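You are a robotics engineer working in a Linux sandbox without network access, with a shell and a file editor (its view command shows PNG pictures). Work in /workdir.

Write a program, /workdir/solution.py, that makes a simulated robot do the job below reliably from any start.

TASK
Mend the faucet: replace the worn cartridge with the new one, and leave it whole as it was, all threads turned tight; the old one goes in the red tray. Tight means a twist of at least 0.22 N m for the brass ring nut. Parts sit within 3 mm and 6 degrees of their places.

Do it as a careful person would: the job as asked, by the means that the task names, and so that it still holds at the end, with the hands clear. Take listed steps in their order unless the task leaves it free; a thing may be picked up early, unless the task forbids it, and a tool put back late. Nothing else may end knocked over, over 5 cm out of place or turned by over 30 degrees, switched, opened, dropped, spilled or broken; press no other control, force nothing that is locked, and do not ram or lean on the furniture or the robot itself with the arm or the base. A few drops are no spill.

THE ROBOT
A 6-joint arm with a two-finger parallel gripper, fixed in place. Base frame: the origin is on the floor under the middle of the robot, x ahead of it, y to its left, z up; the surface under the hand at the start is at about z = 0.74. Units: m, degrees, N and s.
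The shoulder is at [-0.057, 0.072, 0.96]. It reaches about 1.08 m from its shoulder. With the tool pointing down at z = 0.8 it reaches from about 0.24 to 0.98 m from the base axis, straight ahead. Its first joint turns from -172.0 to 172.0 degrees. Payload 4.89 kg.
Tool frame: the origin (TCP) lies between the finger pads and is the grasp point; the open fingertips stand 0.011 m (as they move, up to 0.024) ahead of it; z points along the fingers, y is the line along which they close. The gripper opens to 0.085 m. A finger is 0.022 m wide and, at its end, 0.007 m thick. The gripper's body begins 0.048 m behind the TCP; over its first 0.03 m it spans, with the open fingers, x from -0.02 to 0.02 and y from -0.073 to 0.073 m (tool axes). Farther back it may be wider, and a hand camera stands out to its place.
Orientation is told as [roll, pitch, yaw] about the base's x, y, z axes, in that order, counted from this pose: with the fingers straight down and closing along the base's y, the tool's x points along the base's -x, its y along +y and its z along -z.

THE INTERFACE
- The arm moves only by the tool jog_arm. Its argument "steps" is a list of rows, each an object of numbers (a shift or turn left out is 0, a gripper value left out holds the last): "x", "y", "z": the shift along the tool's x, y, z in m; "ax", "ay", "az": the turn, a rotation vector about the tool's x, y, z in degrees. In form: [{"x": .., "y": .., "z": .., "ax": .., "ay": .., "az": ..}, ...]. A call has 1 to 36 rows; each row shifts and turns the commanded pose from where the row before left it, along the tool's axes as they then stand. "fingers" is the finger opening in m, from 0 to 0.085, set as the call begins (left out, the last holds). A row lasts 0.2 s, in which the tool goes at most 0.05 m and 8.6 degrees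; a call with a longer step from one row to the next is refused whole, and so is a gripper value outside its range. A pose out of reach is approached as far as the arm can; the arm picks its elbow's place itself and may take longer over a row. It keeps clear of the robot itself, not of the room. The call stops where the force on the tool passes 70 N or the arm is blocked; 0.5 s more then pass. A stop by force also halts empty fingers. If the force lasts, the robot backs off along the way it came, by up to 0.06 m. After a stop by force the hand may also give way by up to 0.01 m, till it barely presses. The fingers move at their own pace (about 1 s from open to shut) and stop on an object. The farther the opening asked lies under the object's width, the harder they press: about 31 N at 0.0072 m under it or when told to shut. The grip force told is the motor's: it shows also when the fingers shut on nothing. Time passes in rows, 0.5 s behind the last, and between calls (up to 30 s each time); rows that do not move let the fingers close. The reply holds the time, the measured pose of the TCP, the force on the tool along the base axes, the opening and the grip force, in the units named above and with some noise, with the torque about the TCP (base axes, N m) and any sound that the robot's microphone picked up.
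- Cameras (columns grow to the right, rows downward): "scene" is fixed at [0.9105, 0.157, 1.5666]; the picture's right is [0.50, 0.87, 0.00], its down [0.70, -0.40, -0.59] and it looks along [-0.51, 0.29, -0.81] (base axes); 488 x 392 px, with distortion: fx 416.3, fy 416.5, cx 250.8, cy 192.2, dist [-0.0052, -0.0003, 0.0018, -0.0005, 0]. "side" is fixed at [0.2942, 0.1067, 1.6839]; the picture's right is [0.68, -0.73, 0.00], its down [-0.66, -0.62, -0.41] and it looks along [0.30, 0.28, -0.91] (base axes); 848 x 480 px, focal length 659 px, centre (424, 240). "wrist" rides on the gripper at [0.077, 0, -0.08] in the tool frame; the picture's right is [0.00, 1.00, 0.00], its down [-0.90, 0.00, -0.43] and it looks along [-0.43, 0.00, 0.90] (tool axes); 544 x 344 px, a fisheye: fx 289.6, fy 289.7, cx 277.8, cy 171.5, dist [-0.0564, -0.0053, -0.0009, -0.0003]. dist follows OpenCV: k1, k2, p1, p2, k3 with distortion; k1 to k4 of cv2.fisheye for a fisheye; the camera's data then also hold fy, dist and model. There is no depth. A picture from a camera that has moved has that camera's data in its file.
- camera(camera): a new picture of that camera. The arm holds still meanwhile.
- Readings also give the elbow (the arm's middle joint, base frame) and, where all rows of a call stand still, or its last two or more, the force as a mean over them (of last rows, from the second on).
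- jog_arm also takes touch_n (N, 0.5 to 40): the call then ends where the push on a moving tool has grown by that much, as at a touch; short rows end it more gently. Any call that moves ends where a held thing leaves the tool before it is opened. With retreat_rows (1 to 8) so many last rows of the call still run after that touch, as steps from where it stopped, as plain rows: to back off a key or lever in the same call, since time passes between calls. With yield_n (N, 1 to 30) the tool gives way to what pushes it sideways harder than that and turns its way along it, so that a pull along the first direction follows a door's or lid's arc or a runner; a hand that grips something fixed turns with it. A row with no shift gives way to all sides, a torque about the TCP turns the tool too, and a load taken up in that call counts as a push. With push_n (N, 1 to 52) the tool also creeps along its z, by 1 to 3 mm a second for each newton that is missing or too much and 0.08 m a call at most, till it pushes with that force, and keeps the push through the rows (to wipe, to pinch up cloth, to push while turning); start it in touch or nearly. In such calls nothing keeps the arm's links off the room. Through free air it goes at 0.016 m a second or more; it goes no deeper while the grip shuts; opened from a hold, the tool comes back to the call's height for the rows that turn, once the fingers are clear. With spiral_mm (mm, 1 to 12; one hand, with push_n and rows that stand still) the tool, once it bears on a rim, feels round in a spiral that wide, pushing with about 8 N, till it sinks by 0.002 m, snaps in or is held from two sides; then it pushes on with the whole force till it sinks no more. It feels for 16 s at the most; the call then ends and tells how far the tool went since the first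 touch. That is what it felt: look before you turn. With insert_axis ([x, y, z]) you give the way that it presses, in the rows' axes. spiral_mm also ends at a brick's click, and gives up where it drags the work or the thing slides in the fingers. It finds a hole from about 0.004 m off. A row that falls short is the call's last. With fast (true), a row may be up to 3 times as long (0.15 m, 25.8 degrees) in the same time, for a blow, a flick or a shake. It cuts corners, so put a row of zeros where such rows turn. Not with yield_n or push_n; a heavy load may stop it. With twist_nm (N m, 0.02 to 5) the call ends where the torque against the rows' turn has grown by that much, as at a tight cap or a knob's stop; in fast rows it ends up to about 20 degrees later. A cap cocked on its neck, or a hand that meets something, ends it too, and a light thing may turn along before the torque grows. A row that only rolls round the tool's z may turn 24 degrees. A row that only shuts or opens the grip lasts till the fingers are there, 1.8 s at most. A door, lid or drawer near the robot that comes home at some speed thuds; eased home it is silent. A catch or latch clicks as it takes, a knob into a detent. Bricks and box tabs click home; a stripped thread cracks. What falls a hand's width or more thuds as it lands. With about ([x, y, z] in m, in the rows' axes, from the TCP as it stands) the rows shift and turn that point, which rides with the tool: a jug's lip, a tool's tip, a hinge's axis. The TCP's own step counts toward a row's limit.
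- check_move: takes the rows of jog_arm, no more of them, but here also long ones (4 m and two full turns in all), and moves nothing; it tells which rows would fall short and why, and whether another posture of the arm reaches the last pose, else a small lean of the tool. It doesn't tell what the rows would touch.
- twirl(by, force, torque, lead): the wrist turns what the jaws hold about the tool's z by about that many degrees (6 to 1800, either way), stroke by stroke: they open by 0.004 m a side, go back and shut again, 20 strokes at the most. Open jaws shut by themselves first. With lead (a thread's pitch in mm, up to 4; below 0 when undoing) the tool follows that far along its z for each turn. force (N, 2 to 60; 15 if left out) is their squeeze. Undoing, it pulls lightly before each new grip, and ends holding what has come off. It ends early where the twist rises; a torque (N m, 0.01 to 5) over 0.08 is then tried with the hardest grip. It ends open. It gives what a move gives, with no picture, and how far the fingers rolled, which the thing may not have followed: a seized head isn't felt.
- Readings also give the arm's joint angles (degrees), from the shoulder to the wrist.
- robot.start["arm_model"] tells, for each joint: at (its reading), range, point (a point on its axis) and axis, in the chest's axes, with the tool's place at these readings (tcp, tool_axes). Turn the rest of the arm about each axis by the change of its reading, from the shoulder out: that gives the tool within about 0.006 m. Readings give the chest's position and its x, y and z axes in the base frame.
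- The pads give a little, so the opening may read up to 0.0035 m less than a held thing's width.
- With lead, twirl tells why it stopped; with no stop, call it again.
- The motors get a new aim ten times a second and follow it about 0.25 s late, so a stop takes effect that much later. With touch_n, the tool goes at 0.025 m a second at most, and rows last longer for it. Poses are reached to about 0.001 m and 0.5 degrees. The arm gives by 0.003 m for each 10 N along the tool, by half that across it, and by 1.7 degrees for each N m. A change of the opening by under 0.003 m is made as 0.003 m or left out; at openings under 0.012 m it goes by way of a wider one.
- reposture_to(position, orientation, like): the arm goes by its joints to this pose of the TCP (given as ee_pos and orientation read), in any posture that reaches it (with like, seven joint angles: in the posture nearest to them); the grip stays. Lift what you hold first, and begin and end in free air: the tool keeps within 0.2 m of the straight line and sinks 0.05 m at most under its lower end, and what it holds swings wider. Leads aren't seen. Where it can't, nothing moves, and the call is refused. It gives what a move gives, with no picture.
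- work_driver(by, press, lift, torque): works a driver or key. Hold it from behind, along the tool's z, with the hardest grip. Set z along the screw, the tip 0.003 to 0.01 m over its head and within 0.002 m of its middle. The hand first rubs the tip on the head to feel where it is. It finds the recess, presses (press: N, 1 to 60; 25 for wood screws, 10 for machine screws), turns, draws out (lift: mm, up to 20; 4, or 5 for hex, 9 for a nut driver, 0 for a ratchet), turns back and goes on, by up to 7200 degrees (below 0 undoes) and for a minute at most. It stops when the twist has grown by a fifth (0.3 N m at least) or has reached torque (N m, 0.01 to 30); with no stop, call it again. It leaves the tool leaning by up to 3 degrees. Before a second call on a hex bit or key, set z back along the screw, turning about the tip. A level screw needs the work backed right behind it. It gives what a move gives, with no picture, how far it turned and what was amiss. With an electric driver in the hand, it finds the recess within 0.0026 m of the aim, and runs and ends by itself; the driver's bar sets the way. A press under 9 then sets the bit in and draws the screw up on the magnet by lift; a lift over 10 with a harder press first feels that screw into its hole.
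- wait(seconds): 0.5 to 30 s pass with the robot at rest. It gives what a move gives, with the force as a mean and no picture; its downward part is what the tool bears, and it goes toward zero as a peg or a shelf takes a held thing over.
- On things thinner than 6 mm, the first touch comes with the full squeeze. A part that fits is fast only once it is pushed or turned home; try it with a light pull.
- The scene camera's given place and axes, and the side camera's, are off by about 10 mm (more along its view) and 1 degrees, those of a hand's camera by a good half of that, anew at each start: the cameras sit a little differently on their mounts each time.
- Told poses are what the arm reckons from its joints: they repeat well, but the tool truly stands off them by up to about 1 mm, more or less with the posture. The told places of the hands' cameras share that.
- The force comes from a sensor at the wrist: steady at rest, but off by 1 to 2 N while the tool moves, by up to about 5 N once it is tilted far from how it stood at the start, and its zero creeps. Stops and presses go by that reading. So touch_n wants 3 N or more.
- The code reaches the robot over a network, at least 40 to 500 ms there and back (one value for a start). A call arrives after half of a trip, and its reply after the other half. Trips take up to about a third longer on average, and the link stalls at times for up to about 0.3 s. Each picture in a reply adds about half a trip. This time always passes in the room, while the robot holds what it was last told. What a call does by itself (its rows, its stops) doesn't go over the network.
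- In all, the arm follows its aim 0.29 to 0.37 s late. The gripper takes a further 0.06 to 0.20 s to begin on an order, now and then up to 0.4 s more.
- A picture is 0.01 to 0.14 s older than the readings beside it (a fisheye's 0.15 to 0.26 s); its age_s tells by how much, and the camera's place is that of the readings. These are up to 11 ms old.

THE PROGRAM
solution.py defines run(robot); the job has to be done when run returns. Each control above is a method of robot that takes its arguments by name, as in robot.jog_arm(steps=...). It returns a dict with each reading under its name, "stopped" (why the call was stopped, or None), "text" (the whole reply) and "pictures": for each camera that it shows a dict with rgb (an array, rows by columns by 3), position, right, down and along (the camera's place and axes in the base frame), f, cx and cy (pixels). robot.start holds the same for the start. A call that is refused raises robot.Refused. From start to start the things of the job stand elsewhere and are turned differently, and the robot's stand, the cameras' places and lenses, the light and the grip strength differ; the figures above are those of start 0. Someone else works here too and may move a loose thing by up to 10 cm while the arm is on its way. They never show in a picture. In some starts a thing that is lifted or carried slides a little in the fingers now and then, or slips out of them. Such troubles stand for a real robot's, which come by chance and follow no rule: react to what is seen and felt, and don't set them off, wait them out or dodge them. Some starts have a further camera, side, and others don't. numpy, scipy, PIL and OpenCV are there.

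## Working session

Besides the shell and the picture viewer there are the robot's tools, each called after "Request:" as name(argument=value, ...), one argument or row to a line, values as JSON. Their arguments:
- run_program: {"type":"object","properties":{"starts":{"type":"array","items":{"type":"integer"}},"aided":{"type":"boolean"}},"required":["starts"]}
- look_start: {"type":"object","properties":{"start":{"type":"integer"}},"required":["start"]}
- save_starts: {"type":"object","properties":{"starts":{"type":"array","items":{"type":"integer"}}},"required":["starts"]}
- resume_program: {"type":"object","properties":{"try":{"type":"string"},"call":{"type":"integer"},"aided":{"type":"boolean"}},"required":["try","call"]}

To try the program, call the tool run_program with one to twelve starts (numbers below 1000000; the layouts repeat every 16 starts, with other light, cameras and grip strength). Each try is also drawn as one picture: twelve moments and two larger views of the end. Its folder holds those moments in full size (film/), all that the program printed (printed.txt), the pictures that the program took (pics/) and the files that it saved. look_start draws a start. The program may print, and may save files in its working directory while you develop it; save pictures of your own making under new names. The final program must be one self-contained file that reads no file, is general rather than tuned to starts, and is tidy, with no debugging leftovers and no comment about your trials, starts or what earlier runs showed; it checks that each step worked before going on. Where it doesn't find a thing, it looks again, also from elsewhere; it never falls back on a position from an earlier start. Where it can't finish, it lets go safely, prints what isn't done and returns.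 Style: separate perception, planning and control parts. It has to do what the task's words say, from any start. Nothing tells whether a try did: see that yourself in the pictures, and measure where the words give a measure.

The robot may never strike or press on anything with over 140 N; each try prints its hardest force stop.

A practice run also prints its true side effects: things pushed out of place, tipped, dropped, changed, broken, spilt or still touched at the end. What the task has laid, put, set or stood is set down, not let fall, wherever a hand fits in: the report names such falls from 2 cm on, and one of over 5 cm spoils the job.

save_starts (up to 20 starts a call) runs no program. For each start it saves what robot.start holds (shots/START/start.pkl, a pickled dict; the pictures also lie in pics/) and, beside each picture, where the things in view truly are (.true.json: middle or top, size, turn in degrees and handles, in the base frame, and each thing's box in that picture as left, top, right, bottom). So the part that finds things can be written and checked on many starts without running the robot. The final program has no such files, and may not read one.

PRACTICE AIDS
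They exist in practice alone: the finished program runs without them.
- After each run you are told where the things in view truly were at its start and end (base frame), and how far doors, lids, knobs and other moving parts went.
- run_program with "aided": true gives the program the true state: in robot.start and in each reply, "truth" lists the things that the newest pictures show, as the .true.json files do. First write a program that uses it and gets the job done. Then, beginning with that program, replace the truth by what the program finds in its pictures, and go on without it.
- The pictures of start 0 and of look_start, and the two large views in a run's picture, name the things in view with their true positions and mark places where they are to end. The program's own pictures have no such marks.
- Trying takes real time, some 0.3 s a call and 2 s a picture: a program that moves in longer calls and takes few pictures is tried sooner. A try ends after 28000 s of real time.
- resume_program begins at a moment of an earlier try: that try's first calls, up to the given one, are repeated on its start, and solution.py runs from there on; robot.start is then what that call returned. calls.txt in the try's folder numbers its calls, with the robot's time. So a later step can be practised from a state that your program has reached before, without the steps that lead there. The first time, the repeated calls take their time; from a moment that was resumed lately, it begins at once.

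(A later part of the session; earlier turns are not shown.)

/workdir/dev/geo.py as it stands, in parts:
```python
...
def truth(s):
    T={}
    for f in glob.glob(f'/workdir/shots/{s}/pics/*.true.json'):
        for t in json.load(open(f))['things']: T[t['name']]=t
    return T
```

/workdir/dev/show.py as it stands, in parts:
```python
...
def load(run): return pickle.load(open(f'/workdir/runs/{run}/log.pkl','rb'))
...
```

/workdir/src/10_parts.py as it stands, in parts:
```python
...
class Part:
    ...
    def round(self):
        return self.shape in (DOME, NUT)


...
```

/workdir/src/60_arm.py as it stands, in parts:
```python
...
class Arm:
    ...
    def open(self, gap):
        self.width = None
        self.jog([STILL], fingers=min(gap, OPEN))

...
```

```bash
cd /workdir; cat > dev/v.sh <<'EOF'
#!/bin/bash
# compact view of a run's prints
sed -E -e 's/; the commanded pose now lies[^z]* z / z /' -e 's/the force on the tool changed by as much as was asked/touch/' -e 's/ +/ /g' -e 's/Hand\(|Pose\(/(/g' -e 's/ p 0\)/)/g' -e 's/ tilt 0\.[0-9]//g' -e 's/ truetilt 0//' -e 's/=> None//' -e 's/2 views //g' /workdir/runs/$1/printed.txt | grep -v -E "\* jog_arm stopped in row [0-9]+: touch" | cut -c1-${2:-190}
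EOF
chmod +x dev/v.sh; dev/v.sh 015_start4 | grep -v -E "choose_grip|align" | head -150
```

```text
 0 > survey [call 0]
 6 - find_faucet [0.6173 0.4592 0.74 ] 0.22 => ([0.6326 0.5751 0.7313] yaw 0.3 sc 0.35) cpu 11
 44 - calibrate 8 views [0.5826 0.5251 0.7313] => ([-0.0013 0.0045 -0.0009 -0.0053 -0.0111 -0.0013], 0.7393, 3720) cpu 7
 44 - find_faucet 4 views [0.6326 0.5751 0.7393] 0.05 => ([0.6369 0.5803 0.7406] yaw -0.0 sc 0.47) 
 44 - find_tray 4 views => ([0.8103 0.4739 0.7406] yaw 138.1 sc 0.29) 
 44 - find_part new cartridge 4 views [0.637 0.5803 0.7406] 0.35 => ([0.4459 0.4639 0.7404] yaw -1.1 sc 0.45) cpu 4
 44 < survey  ([0.637 0.5803 0.7406] yaw 0.1 sc 0.00)([0.4459 0.4639 0.7404] yaw -1.1 sc 0.45)[-0.0013 0.0045 -0.0009 -0.0053 -0.0111 -0.0013] 
 44 > take_off lever [call 23]
 68 - inspect lever => ([0.6377 0.5804 0.8604] yaw 0.2 sc 0.65) ERR [ 0.7 0.4 -0.6] yaw 0.2 
 73 - reach lever None  ([0.6377 0.5804 0.8604] yaw 0.2 sc 0.65) ERR [ 0.7 0.4 -0.6] yaw 0.2 
 78 * jog_arm heard: pop z 0.9016 gap 0.04 Tz -0.01
 78 - parking_place lever arr 0 => ([0.587 0.4503 0.7667] yaw 0.0) 
 83 - is_bare arr => True 
 91 - lower ([0.587 0.4503 0.7617] yaw 0.0) => True at [0.5873 0.4499 0.7652] F 0.7 
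 96 - set_down ([0.587 0.4503 0.7667] yaw 0.0) => True 
 103 - find_part lever [0.587 0.4503 0.7577] 0.03 => ([0.5876 0.4499 0.7402] yaw 0.8 sc 0.43) 
 103 - inspect lever => ([0.5876 0.4499 0.7402] yaw 0.8 sc 0.43) ERR [ 0.6 -0.1 0.2] yaw 0.8 
 103 < take_off => True 
 103 > take_off dome [call 49]
 112 - inspect dome => ([0.6374 0.5804 0.826 ] yaw -0.0 sc 0.44) ERR [0.4 0.4 0. ] yaw -0.0 
 123 - reach dome None  ([0.6374 0.5804 0.826 ] yaw -0.0 sc 0.44) ERR [0.4 0.4 0. ] yaw -0.0 
 127 - parking_place dome arr 15.3 => ([0.497 0.5503 0.7668] yaw 15.3) 
 133 - is_bare arr => True 
 141 - lower ([0.497 0.5503 0.7618] yaw 15.3) => True at [0.497 0.551 0.7659] F 0.3 
 145 - set_down ([0.497 0.5503 0.7668] yaw 15.3) => True 
 152 - find_part dome [0.497 0.5503 0.7563] 0.03 => ([0.4965 0.5512 0.7404] yaw 0.0 sc 0.43) 
 152 - inspect dome => ([0.4965 0.5512 0.7404] yaw 0.0 sc 0.43) ERR [0.5 0.2 0.4] yaw 0.0 
 152 < take_off => True 
 152 > find_axis [call 78]
 170 < find_axis => True ([0.6374 0.5802 0.7406] yaw 0.1 sc 0.00)([0.4459 0.4639 0.7404] yaw -1.1 sc 0.45)[-0.0013 0.0045 -0.0009 -0.0053 -0.0111 -0.0013] 
 170 > take_off nut [call 88]
 178 - inspect nut => ([0.6375 0.5801 0.8269] yaw -0.0 sc 0.46) ERR [ 0.5 0.1 -1.1] yaw -0.0 
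 188 - reach nut None  ([0.6375 0.5801 0.8269] yaw -0.0 sc 0.46) ERR [ 0.5 0.1 -1.1] yaw -0.0 
 261 * twirl fingers rolled: -880.0 | strokes: 6 z 0.854 gap 0.0695 Tz 0.01
 335 * twirl fingers rolled: -720.0 | strokes: 5 z 0.8601 gap 0.0689 Tz 0.01
 389 * twirl fingers rolled: -540.0 | strokes: 4 | stopped: it has come off its thread and is still held z 0.8717 gap 0.0473 Tz -0.01
 393 - parking_place nut arr 189 => ([0.5074 0.6502 0.7648] yaw 189.0) 
 398 - is_bare arr => True 
 405 - lower ([0.5074 0.6502 0.7598] yaw 189.0) => True at [0.5079 0.65 0.7735] F 1.4 
 410 - set_down ([0.5074 0.6502 0.7648] yaw 189.0) => True 
 419 - find_part nut [0.5074 0.6502 0.7488] 0.03 => ([0.506 0.6499 0.7399] yaw 1.2 sc 0.67) 
 419 - inspect nut => ([0.506 0.6499 0.7399] yaw 1.2 sc 0.67) ERR [-0. -0.1 -0.1] yaw 92.2 
 419 < take_off => True 
 419 > discard worn cartridge [call 118]
 428 - inspect worn cartridge => ([0.6375 0.5802 0.798 ] yaw -0.1 sc 0.46) ERR [ 0.5 0.2 -1. ] yaw -0.1 
 436 - lower ([0.6375 0.5802 0.877 ] yaw -0.1) 0.004 => True at [0.6373 0.5795 0.8646] F 0.4 
 436 ! reach Mishap something is in the way of the worn cartridge
 436 ! discard Mishap something is in the way of the worn cartridge
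 441 - recover  
 441 > discard worn cartridge [call 131]
 448 - inspect worn cartridge => ([0.6372 0.5801 0.798 ] yaw -0.7 sc 0.47) ERR [ 0.2 0.1 -1. ] yaw 0.3 
 456 - lower ([0.6372 0.5801 0.877 ] yaw -0.7) 0.004 => True at [0.6379 0.5792 0.864 ] F 0.3 
 456 ! reach Mishap something is in the way of the worn cartridge
 456 ! discard Mishap something is in the way of the worn cartridge
 461 - recover  
 461 > discard worn cartridge [call 143]
 468 - inspect worn cartridge => ([0.6374 0.5802 0.7982] yaw -1.7 sc 0.47) ERR [ 0.3 0.2 -0.8] yaw 0.3 
 481 - reach worn cartridge None  ([0.6374 0.5802 0.7982] yaw -1.7 sc 0.47) ERR [ 0.3 0.2 -0.8] yaw 0.3 
 482 ! discard Mishap the fingers did not close on the part
 487 - recover  
 487 > discard worn cartridge [call 159]
 497 - inspect worn cartridge => ([0.6379 0.5807 0.7979] yaw -2.0 sc 0.47) ERR [ 0.9 0.7 -1.1] yaw -0.0 
 504 - lower ([0.6379 0.5807 0.8769] yaw -2.0) 0.004 => True at [0.6382 0.5794 0.861 ] F 2.2 
 504 ! reach Mishap something is in the way of the worn cartridge
 504 ! discard Mishap something is in the way of the worn cartridge
 509 - recover  
 509 > discard worn cartridge [call 173]
 516 - inspect worn cartridge => ([0.6379 0.5797 0.798 ] yaw -1.8 sc 0.46) ERR [ 0.8 0.7 -1. ] yaw 0.2 
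 529 - reach worn cartridge None  ([0.6379 0.5797 0.798 ] yaw -1.8 sc 0.46) ERR [ 0.8 0.7 -1. ] yaw 0.2 
 539 - find_tray 1 views => ([0.816 0.4719 0.7405] yaw 144.6 sc 0.50) 
 548 - lower ([0.8103 0.4739 0.8186] yaw -1.8) => True at [0.8109 0.4736 0.8224] F 1.1 
 553 - set_down ([0.8103 0.4739 0.8236] yaw -1.8) => True 
 559 - find_part worn cartridge [0.8103 0.4739 0.7833] 0.03 => ([0.8111 0.4738 0.741 ] yaw -2.7 sc 0.44) 
 559 - turn_cartridge ([0.8111 0.4738 0.741 ] yaw -2.7 sc 0.44) => ([0.811 0.4738 0.7415] yaw -2.5 sc 0.46) 
 559 - inspect worn cartridge => ([0.811 0.4738 0.7415] yaw -2.5 sc 0.46) ERR [-0. 0.8 -2.5] yaw -0.5 
 559 < discard => True 
 559 > put_on new cartridge [call 200]
 574 - find_part new cartridge [0.4459 0.4639 0.7791] 0.03 => ([0.4463 0.4641 0.7403] yaw 70.3 sc 0.46) 
 574 - turn_cartridge ([0.4463 0.4641 0.7403] yaw 70.3 sc 0.46) 4 views => ([0.4462 0.4642 0.7396] yaw -19.0 sc 0.54) 
 574 - inspect new cartridge => 4 views ([0.4462 0.4642 0.7396] yaw -19.0 sc 0.54) ERR [ 0.8 0.3 -0.4] yaw 1.0 
 589 - reach new cartridge 0.06763  ([0.4462 0.4642 0.7394] yaw -19.3 sc 0.54) ERR [ 0.8 0.3 -0.6] yaw 0.7 
 612 - feel_home ([0.6374 0.5802 0.8786] yaw 90.1) 0.038 0.007 (0, 5, -5, 10, -10) => True 
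 614 - push 8 => at [0.6373 0.5805 0.8773] F 4.6 
 623 TRUE moved new cartridge [0.445 0.463 0.779] -> [0.637 0.579 0.838] yaw 0.0 tilt 0
 627 - inspect new cartridge => ([0.6374 0.5807 0.798 ] yaw 0.2 sc 0.52) ERR [ 0.4 0.7 -1. ] yaw 0.2 
 627 < put_on => True 
 627 > put_on nut [call 234]
 636 - find_part nut [0.506 0.6499 0.7479] 0.03 => ([0.506 0.6498 0.74 ] yaw 1.2 sc 0.68) 
 636 - inspect nut => ([0.506 0.6498 0.74 ] yaw 1.2 sc 0.68) ERR [-0. -0.2 -0. ] yaw 92.2 
 651 - reach nut 0.06763  ([0.506 0.6499 0.7396] yaw 1.0 sc 0.68) ERR [-0. -0.1 -0.4] yaw 92.0 
 670 - lower ([0.6374 0.5802 0.8536] yaw 45.4) => True at [0.6373 0.5797 0.8566] F 0.3 
 670 - feel_home ([0.6374 0.5802 0.8566] yaw 45.4) 0.008 0.0035 (0, 0) => True 
 673 - push 8 => at [0.6372 0.5796 0.8566] F 4.2 
 682 TRUE moved brass ring nut [0.506 0.65 0.748] -> [0.637 0.58 0.84 ] yaw -92.0 tilt 0
 686 - inspect nut => ([0.6374 0.58 0.832 ] yaw 0.4 sc 0.45) ERR [ 0.4 -0. -0. ] yaw 92.4 
 686 < put_on => True 
 686 > tighten [call 268]
 766 * twirl fingers rolled: 1050.0 | strokes: 7 z 0.8528 gap 0.0704 Tz -0.02
 792 * twirl fingers rolled: 37.0 | strokes: 2 | stopped: the twist at the wrist rose to the torque asked for z 0.8563 gap 0.0708 Tz 0.0
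 796 * jog_arm stopped in row 5: the torque grew by the amount asked z 0.8563 gap 0.046 Tz -0.1
 797 - resists_twist 0.3 => True 
 800 < tighten => True 
 800 > put_on dome [call 280]
 809 - find_part dome [0.4965 0.5512 0.7559] 0.03 => ([0.4967 0.551 0.7404] yaw -0.3 sc 0.41) 
 809 - inspect dome => ([0.4967 0.551 0.7404] yaw -0.3 sc 0.41) ERR [ 0.7 -0. 0.4] yaw -0.3 
 824 - reach dome 0.06763  ([0.4966 0.5511 0.7402] yaw -0.4 sc 0.43) ERR [0.6 0.1 0.2] yaw -0.4 
 845 - lower ([0.6374 0.5802 0.8496] yaw 45.5) => True at [0.6376 0.5795 0.8523] F 0.8 
 845 - feel_home ([0.6374 0.5802 0.8526] yaw 45.5) 0.018 0.009 (0, 0) => True 
 848 - push 8 => at [0.6376 0.5795 0.8522] F 4.5 
 856 TRUE moved chrome dome cover [0.496 0.551 0.755] -> [0.638 0.58 0.841] yaw 0.0 tilt 0
 860 - inspect dome => ([0.6382 0.5802 0.8256] yaw 0.0 sc 0.44) ERR [ 0.2 0.2 -0.4] yaw 0.0 
 860 < put_on => True 
 860 > put_on lever [call 314]
 869 - find_part lever [0.5876 0.4499 0.7572] 0.03 => ([0.5875 0.4503 0.7402] yaw 0.6 sc 0.44) 
 869 - inspect lever => ([0.5875 0.4503 0.7402] yaw 0.6 sc 0.44) ERR [0.5 0.3 0.2] yaw 0.6 
 886 - reach lever 0.06763  ([0.5871 0.4504 0.7398] yaw 0.4 sc 0.45) ERR [ 0.1 0.4 -0.2] yaw 0.4 
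 892 * jog_arm stopped in row 5: the held thing left the tool z 0.8824 gap 0.0187 Tz -0.01
 892 ! put_on Mishap a part slipped out of the fingers
 898 - recover  
 898 > put_on lever [call 334]
 901 TRUE moved chrome lever [0.617 0.45 0.758] -> [0.628 0.494 0.753] yaw -20.0 tilt 175
 905 - find_part lever [0.5873 0.4502 0.7576] 0.03 => ([0.6131 0.4608 0.7406] yaw 142.4 sc 0.13) 
 905 - inspect lever  ([0.5873 0.4502 0.7406] yaw 0.4 sc 0.00) ERR [-12.5 -54.1 9.6] yaw 20.4 truetilt 175 
 914 - find_part lever [0.5873 0.4502 0.7406] 0.14 => ([0.5999 0.5053 0.7406] yaw -30.4 sc 0.36) cpu 5
 928 - find_part lever [0.5999 0.5053 0.7576] 0.03 => ([0.6012 0.5039 0.7407] yaw -29.2 sc 0.27) 
 928 - inspect lever => ([0.6012 0.5039 0.7407] yaw -29.2 sc 0.27) ERR [ 1.4 -0.4 9.7] yaw -9.2 truetilt 175 
 935 - lower ([0.6012 0.5039 0.8067] yaw -29.2) 0.005 => True at [0.6018 0.5045 0.8235] F 0.3 
 935 ! reach Mishap something is in the way of the lever
 935 ! put_on Mishap something is in the way of the lever
 938 - recover  
 938 > put_on lever [call 354]
 946 - find_part lever [0.6012 0.5039 0.7577] 0.03 => ([0.6012 0.5041 0.7407] yaw -29.6 sc 0.28) 
 946 - inspect lever => ([0.6012 0.5041 0.7407] yaw -29.6 sc 0.28) ERR [ 1.4 -0.1 9.7] yaw -9.6 truetilt 175 
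 956 - lower ([0.6012 0.5041 0.8067] yaw -29.6) 0.005 => True at [0.6015 0.504 0.8233] F 0.7 
 956 ! reach Mishap something is in the way of the lever
 956 ! put_on Mishap something is in the way of the lever
 959 - recover  
 959 > put_on lever [call 365]
 967 - find_part lever [0.6012 0.5041 0.7577] 0.03 => ([0.6012 0.5039 0.7407] yaw -29.3 sc 0.27) 
 967 - inspect lever => ([0.6012 0.5039 0.7407] yaw -29.3 sc 0.27) ERR [ 1.4 -0.4 9.7] yaw -9.3 truetilt 175 
 978 - lower ([0.6012 0.5039 0.8067] yaw -29.3) 0.005 => True at [0.6019 0.5046 0.8234] F 1.2 
 978 ! reach Mishap something is in the way of the lever
 978 ! put_on Mishap something is in the way of the lever
 980 - recover  
 980 > put_on lever [call 376]
 989 - find_part lever [0.6012 0.5039 0.7577] 0.03 => ([0.6009 0.5039 0.7407] yaw -29.6 sc 0.26) 
 989 - inspect lever => ([0.6009 0.5039 0.7407] yaw -29.6 sc 0.26) ERR [ 1.1 -0.3 9.7] yaw -9.6 truetilt 175 
 999 - lower ([0.6009 0.5039 0.8067] yaw -29.6) 0.005 => True at [0.6009 0.5045 0.8229] F 1.4 
 999 ! reach Mishap something is in the way of the lever
 999 ! put_on Mishap something is in the way of the lever
```

```bash
cd /workdir; for r in 015_start1 015_start3; do dev/v.sh $r | grep -E "twirl|reach, app|TRUE|Mishap a|lower .*0\.7[56]|survey|find_axis =>|inspect nut" | head -14; echo; done; grep -h twirl runs/015_start4/calls.txt | head -3
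```

```text
 0 > survey [call 0]
 42 < survey  ([0.6373 0.6294 0.7398] yaw -0.0 sc 0.00)([0.4181 0.5465 0.7397] yaw 57.5 sc 0.46)[ 0.0008 0.0014 0.0145 0.0116 -0.0122 -0.0012] 
 58 * jog_arm out of reach, approached as far as the arm can: row 3 (row 3: joint 3 at its end (1 is at the shoulder); short by 0.017 m and 1.0 degrees) z 1.0949 gap 0.0853 Tz -0.01
 91 - lower ([0.5473 0.4894 0.7608] yaw 0.6) => True at [0.5473 0.4892 0.7656] F -0.3 
 137 - lower ([0.4973 0.6594 0.7609] yaw 30.1) => True at [0.4974 0.6594 0.7662] F 0.3 
 163 < find_axis => True ([0.6379 0.6291 0.7398] yaw -0.0 sc 0.00)([0.4181 0.5465 0.7397] yaw 57.5 sc 0.46)[ 0.0008 0.0014 0.0145 0.0116 -0.0122 -0.0012] 
 171 - inspect nut => ([0.6379 0.6292 0.8271] yaw -0.0 sc 0.48) ERR [ 0.9 -0.8 -0.9] yaw -0.0 
 250 * twirl fingers rolled: -880.0 | strokes: 6 z 0.8566 gap 0.0685 Tz 0.01
 330 * twirl fingers rolled: -720.0 | strokes: 7 z 0.8592 gap 0.0688 Tz -0.01
 407 * twirl fingers rolled: -495.0 | strokes: 7 z 0.8623 gap 0.0705 Tz 0.0
 478 * twirl fingers rolled: -770.0 | strokes: 5 | stopped: it has come off its thread and is still held z 0.8702 gap 0.0475 Tz 0.0
 484 * jog_arm out of reach, approached as far as the arm can: row 3 (row 3: joint 3 at its end (1 is at the shoulder); short by 0.017 m and 0.0 degrees) z 0.9204 gap 0.0475 Tz 0.0
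 485 * jog_arm out of reach, approached as far as the arm can: row 1 (row 1: joint 3 at its end (1 is at the shoulder); short by 0.022 m and 0.0 degrees) z 0.9186 gap 0.0475 Tz 0.01
 486 * jog_arm out of reach, approached as far as the arm can: row 3 (row 3: joint 3 at its end (1 is at the shoulder); short by 0.006 m and 0.0 degrees) z 0.9106 gap 0.0475 Tz 0.0

 0 > survey [call 0]
 42 < survey  ([0.5862 0.5298 0.7408] yaw -0.1 sc 0.00)([0.5308 0.4122 0.7405] yaw 0.2 sc 0.46)[-0.0006 0.0032 -0.0037 0.0152 -0.0115 -0.0113] 
 86 - lower ([0.4062 0.4698 0.7619] yaw 20.5) => True at [0.4063 0.4693 0.7653] F 0.3 
 133 - lower ([0.4462 0.5598 0.7619] yaw 15.2) => True at [0.4464 0.5601 0.7663] F 0.4 
 158 < find_axis => True ([0.5866 0.5298 0.7408] yaw -0.1 sc 0.00)([0.5308 0.4122 0.7405] yaw 0.2 sc 0.46)[-0.0006 0.0032 -0.0037 0.0152 -0.0115 -0.0113] 
 165 - inspect nut => ([0.5869 0.5296 0.8273] yaw 0.1 sc 0.51) ERR [-0.1 -0.4 -0.7] yaw 0.1 
 248 * twirl fingers rolled: -940.0 | strokes: 6 z 0.8555 gap 0.0696 Tz 0.01
 320 * twirl fingers rolled: -720.0 | strokes: 5 z 0.8616 gap 0.0687 Tz 0.01
 358 * twirl fingers rolled: -360.0 | strokes: 3 | stopped: it has come off its thread and is still held z 0.8706 gap 0.0477 Tz 0.01
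 373 - lower ([0.6166 0.3898 0.7599] yaw 190.4) => True at [0.6163 0.3897 0.7719] F 0.4 
 387 - inspect nut => ([0.6155 0.3891 0.7405] yaw 0.6 sc 0.72) ERR [-0.5 0.1 0.5] yaw -86.4 

100 261.3 s twirl
101 334.7 s twirl
102 389.2 s twirl
```

View /workdir/runs/015_start4/film.png

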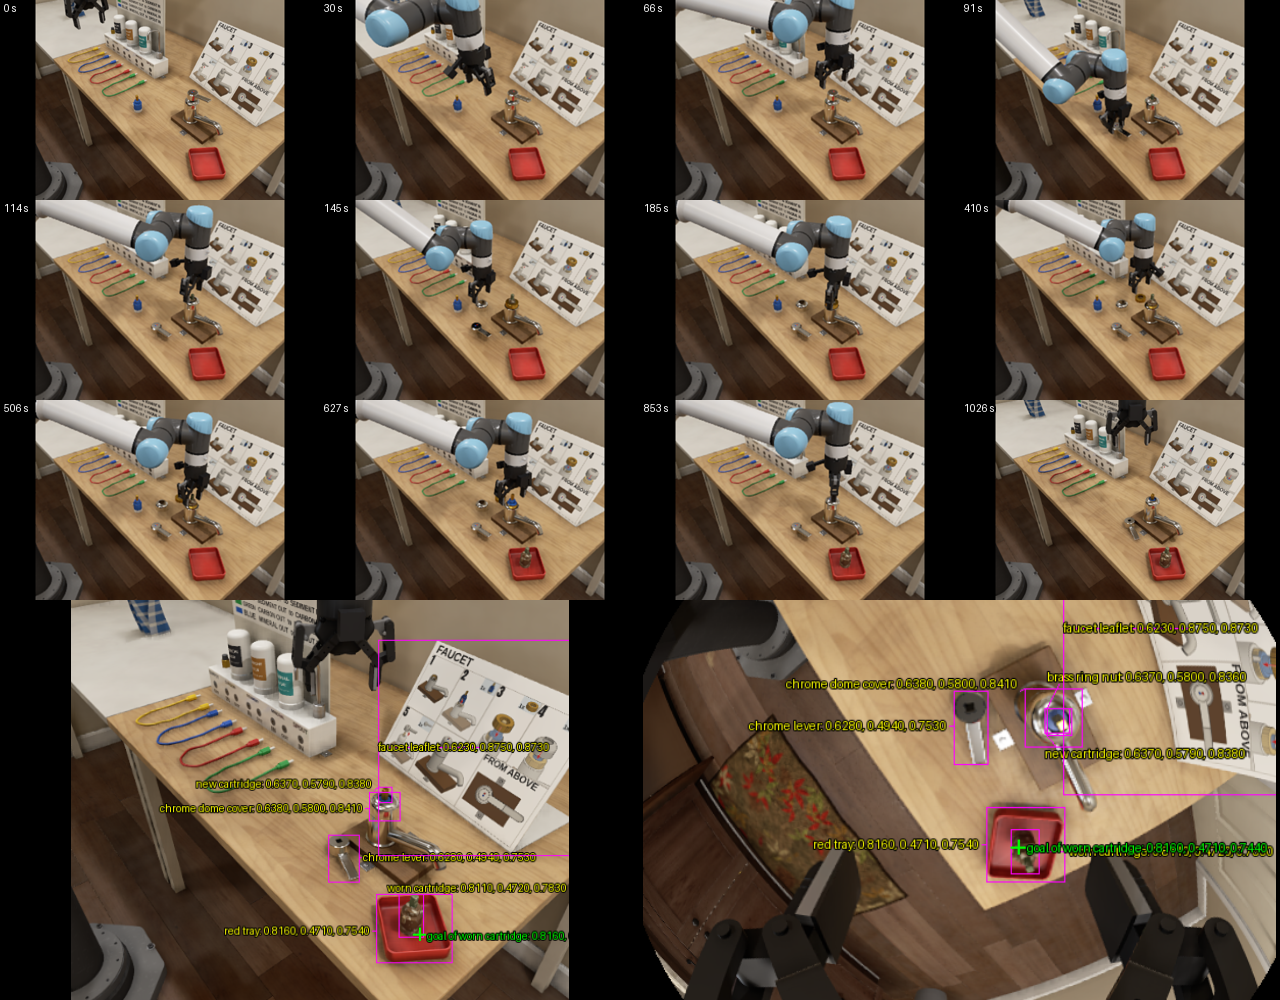

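```bash
cd /workdir/dev; python - <<'EOF'
import pickle,numpy as np,geo
for s in range(16):
    d=pickle.load(open(f'/workdir/shots/{s}/start.pkl','rb')); T=geo.truth(s); m=d['arm_model']; P=np.array(m['point']); ax=np.array(m['axis'][1])
    F=np.array(T['chrome dome cover']['centre']); flat=lambda v:np.linalg.norm(v-(v@ax)*ax)
    L=flat(P[3]-P[1])+flat(P[4]-P[3]); off=(np.array(m['tcp'])-P[0])@ax
    out=[]
    for k in ('chrome dome cover','red tray','new cartridge'):
        if k not in T: continue
        c=np.array(T[k].get('top') or T[k]['centre']); rho=np.hypot(*(c-P[0]-d['chest position'])[:2]); rad=np.sqrt(rho**2-off**2)-0.1
        out.append(round(np.sqrt(max(L*L-rad*rad,0))+d['chest position'][2]-0.242,3))
    print(s,d['chest position'],P[0],round(L,3),round(off,3),F[:2],out,d['ee_pos'])
EOF
```

```text
0 [0.0001, -0.0002, 0.9601] [0.06 0.   0.  ] 0.817 0.134 [0.487 0.48 ] [np.float64(1.341), np.float64(1.253), np.float64(1.443)] [0.1691, 0.432, 1.0571]
1 [-0.0002, 0.0002, 0.96] [0.06 0.   0.  ] 0.817 0.134 [0.637 0.63 ] [np.float64(1.056), np.float64(1.114), np.float64(1.33)] [0.523, 0.2012, 1.0943]
2 [-0.0001, 0.0001, 0.96] [0.06 0.   0.  ] 0.817 0.134 [0.587 0.53 ] [np.float64(1.232), np.float64(1.173), np.float64(1.355)] [0.5592, -0.04, 1.0626]
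3 [0.0001, 0.0001, 0.9599] [0.06 0.   0.  ] 0.817 0.134 [0.587 0.53 ] [np.float64(1.232), np.float64(1.093), np.float64(1.355)] [0.1218, 0.4277, 1.0827]
4 [-0.0, 0.0, 0.9598] [0.06 0.   0.  ] 0.817 0.134 [0.637 0.58 ] [np.float64(1.127), np.float64(0.959), np.float64(1.374)] [0.2913, 0.3927, 1.0867]
5 [0.0001, 0.0001, 0.9601] [0.06 0.   0.  ] 0.817 0.134 [0.637 0.53 ] [np.float64(1.183), np.float64(0.948), np.float64(1.385)] [0.2273, 0.5419, 1.0474]
6 [0.0001, 0.0002, 0.9601] [0.06 0.   0.  ] 0.817 0.134 [0.537 0.53 ] [np.float64(1.273), np.float64(1.21), np.float64(1.359)] [0.5306, 0.1807, 1.0763]
7 [0.0, 0.0001, 0.9599] [0.06 0.   0.  ] 0.817 0.134 [0.587 0.68 ] [np.float64(1.043), np.float64(0.964), np.float64(1.19)] [0.0298, 0.5081, 1.0469]
8 [-0.0, 0.0002, 0.96] [0.06 0.   0.  ] 0.817 0.134 [0.537 0.63 ] [np.float64(1.173), np.float64(1.17), np.float64(1.33)] [0.1235, 0.6305, 1.071]
9 [0.0001, 0.0001, 0.96] [0.06 0.   0.  ] 0.817 0.135 [0.637 0.53 ] [np.float64(1.183), np.float64(0.864), np.float64(1.323)] [0.5579, 0.0511, 1.0871]
10 [-0.0002, -0.0001, 0.96] [0.06 0.   0.  ] 0.817 0.134 [0.487 0.53 ] [np.float64(1.306), np.float64(1.232), np.float64(1.429)] [0.3697, 0.2309, 1.061]
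11 [0.0, 0.0001, 0.9598] [0.06 0.   0.  ] 0.817 0.134 [0.487 0.53 ] [np.float64(1.306), np.float64(1.305), np.float64(1.427)] [0.5555, 0.0757, 1.0598]
12 [0.0, 0.0, 0.9599] [0.06 0.   0.  ] 0.817 0.134 [0.687 0.48 ] [np.float64(1.173), np.float64(1.108), np.float64(1.196)] [0.1207, 0.5139, 1.1105]
13 [0.0, -0.0, 0.96] [0.06 0.   0.  ] 0.817 0.134 [0.487 0.53 ] [np.float64(1.306), np.float64(1.25), np.float64(1.44)] [0.1145, 0.553, 1.098]
14 [0.0, -0.0, 0.9601] [0.06 0.   0.  ] 0.817 0.134 [0.587 0.58 ] [np.float64(1.183), np.float64(1.091), np.float64(1.405)] [0.267, 0.3427, 1.1352]
15 [-0.0, -0.0, 0.9601] [0.06 0.   0.  ] 0.817 0.134 [0.537 0.63 ] [np.float64(1.173), np.float64(1.211), np.float64(1.1)] [0.2578, 0.5356, 1.0648]
```

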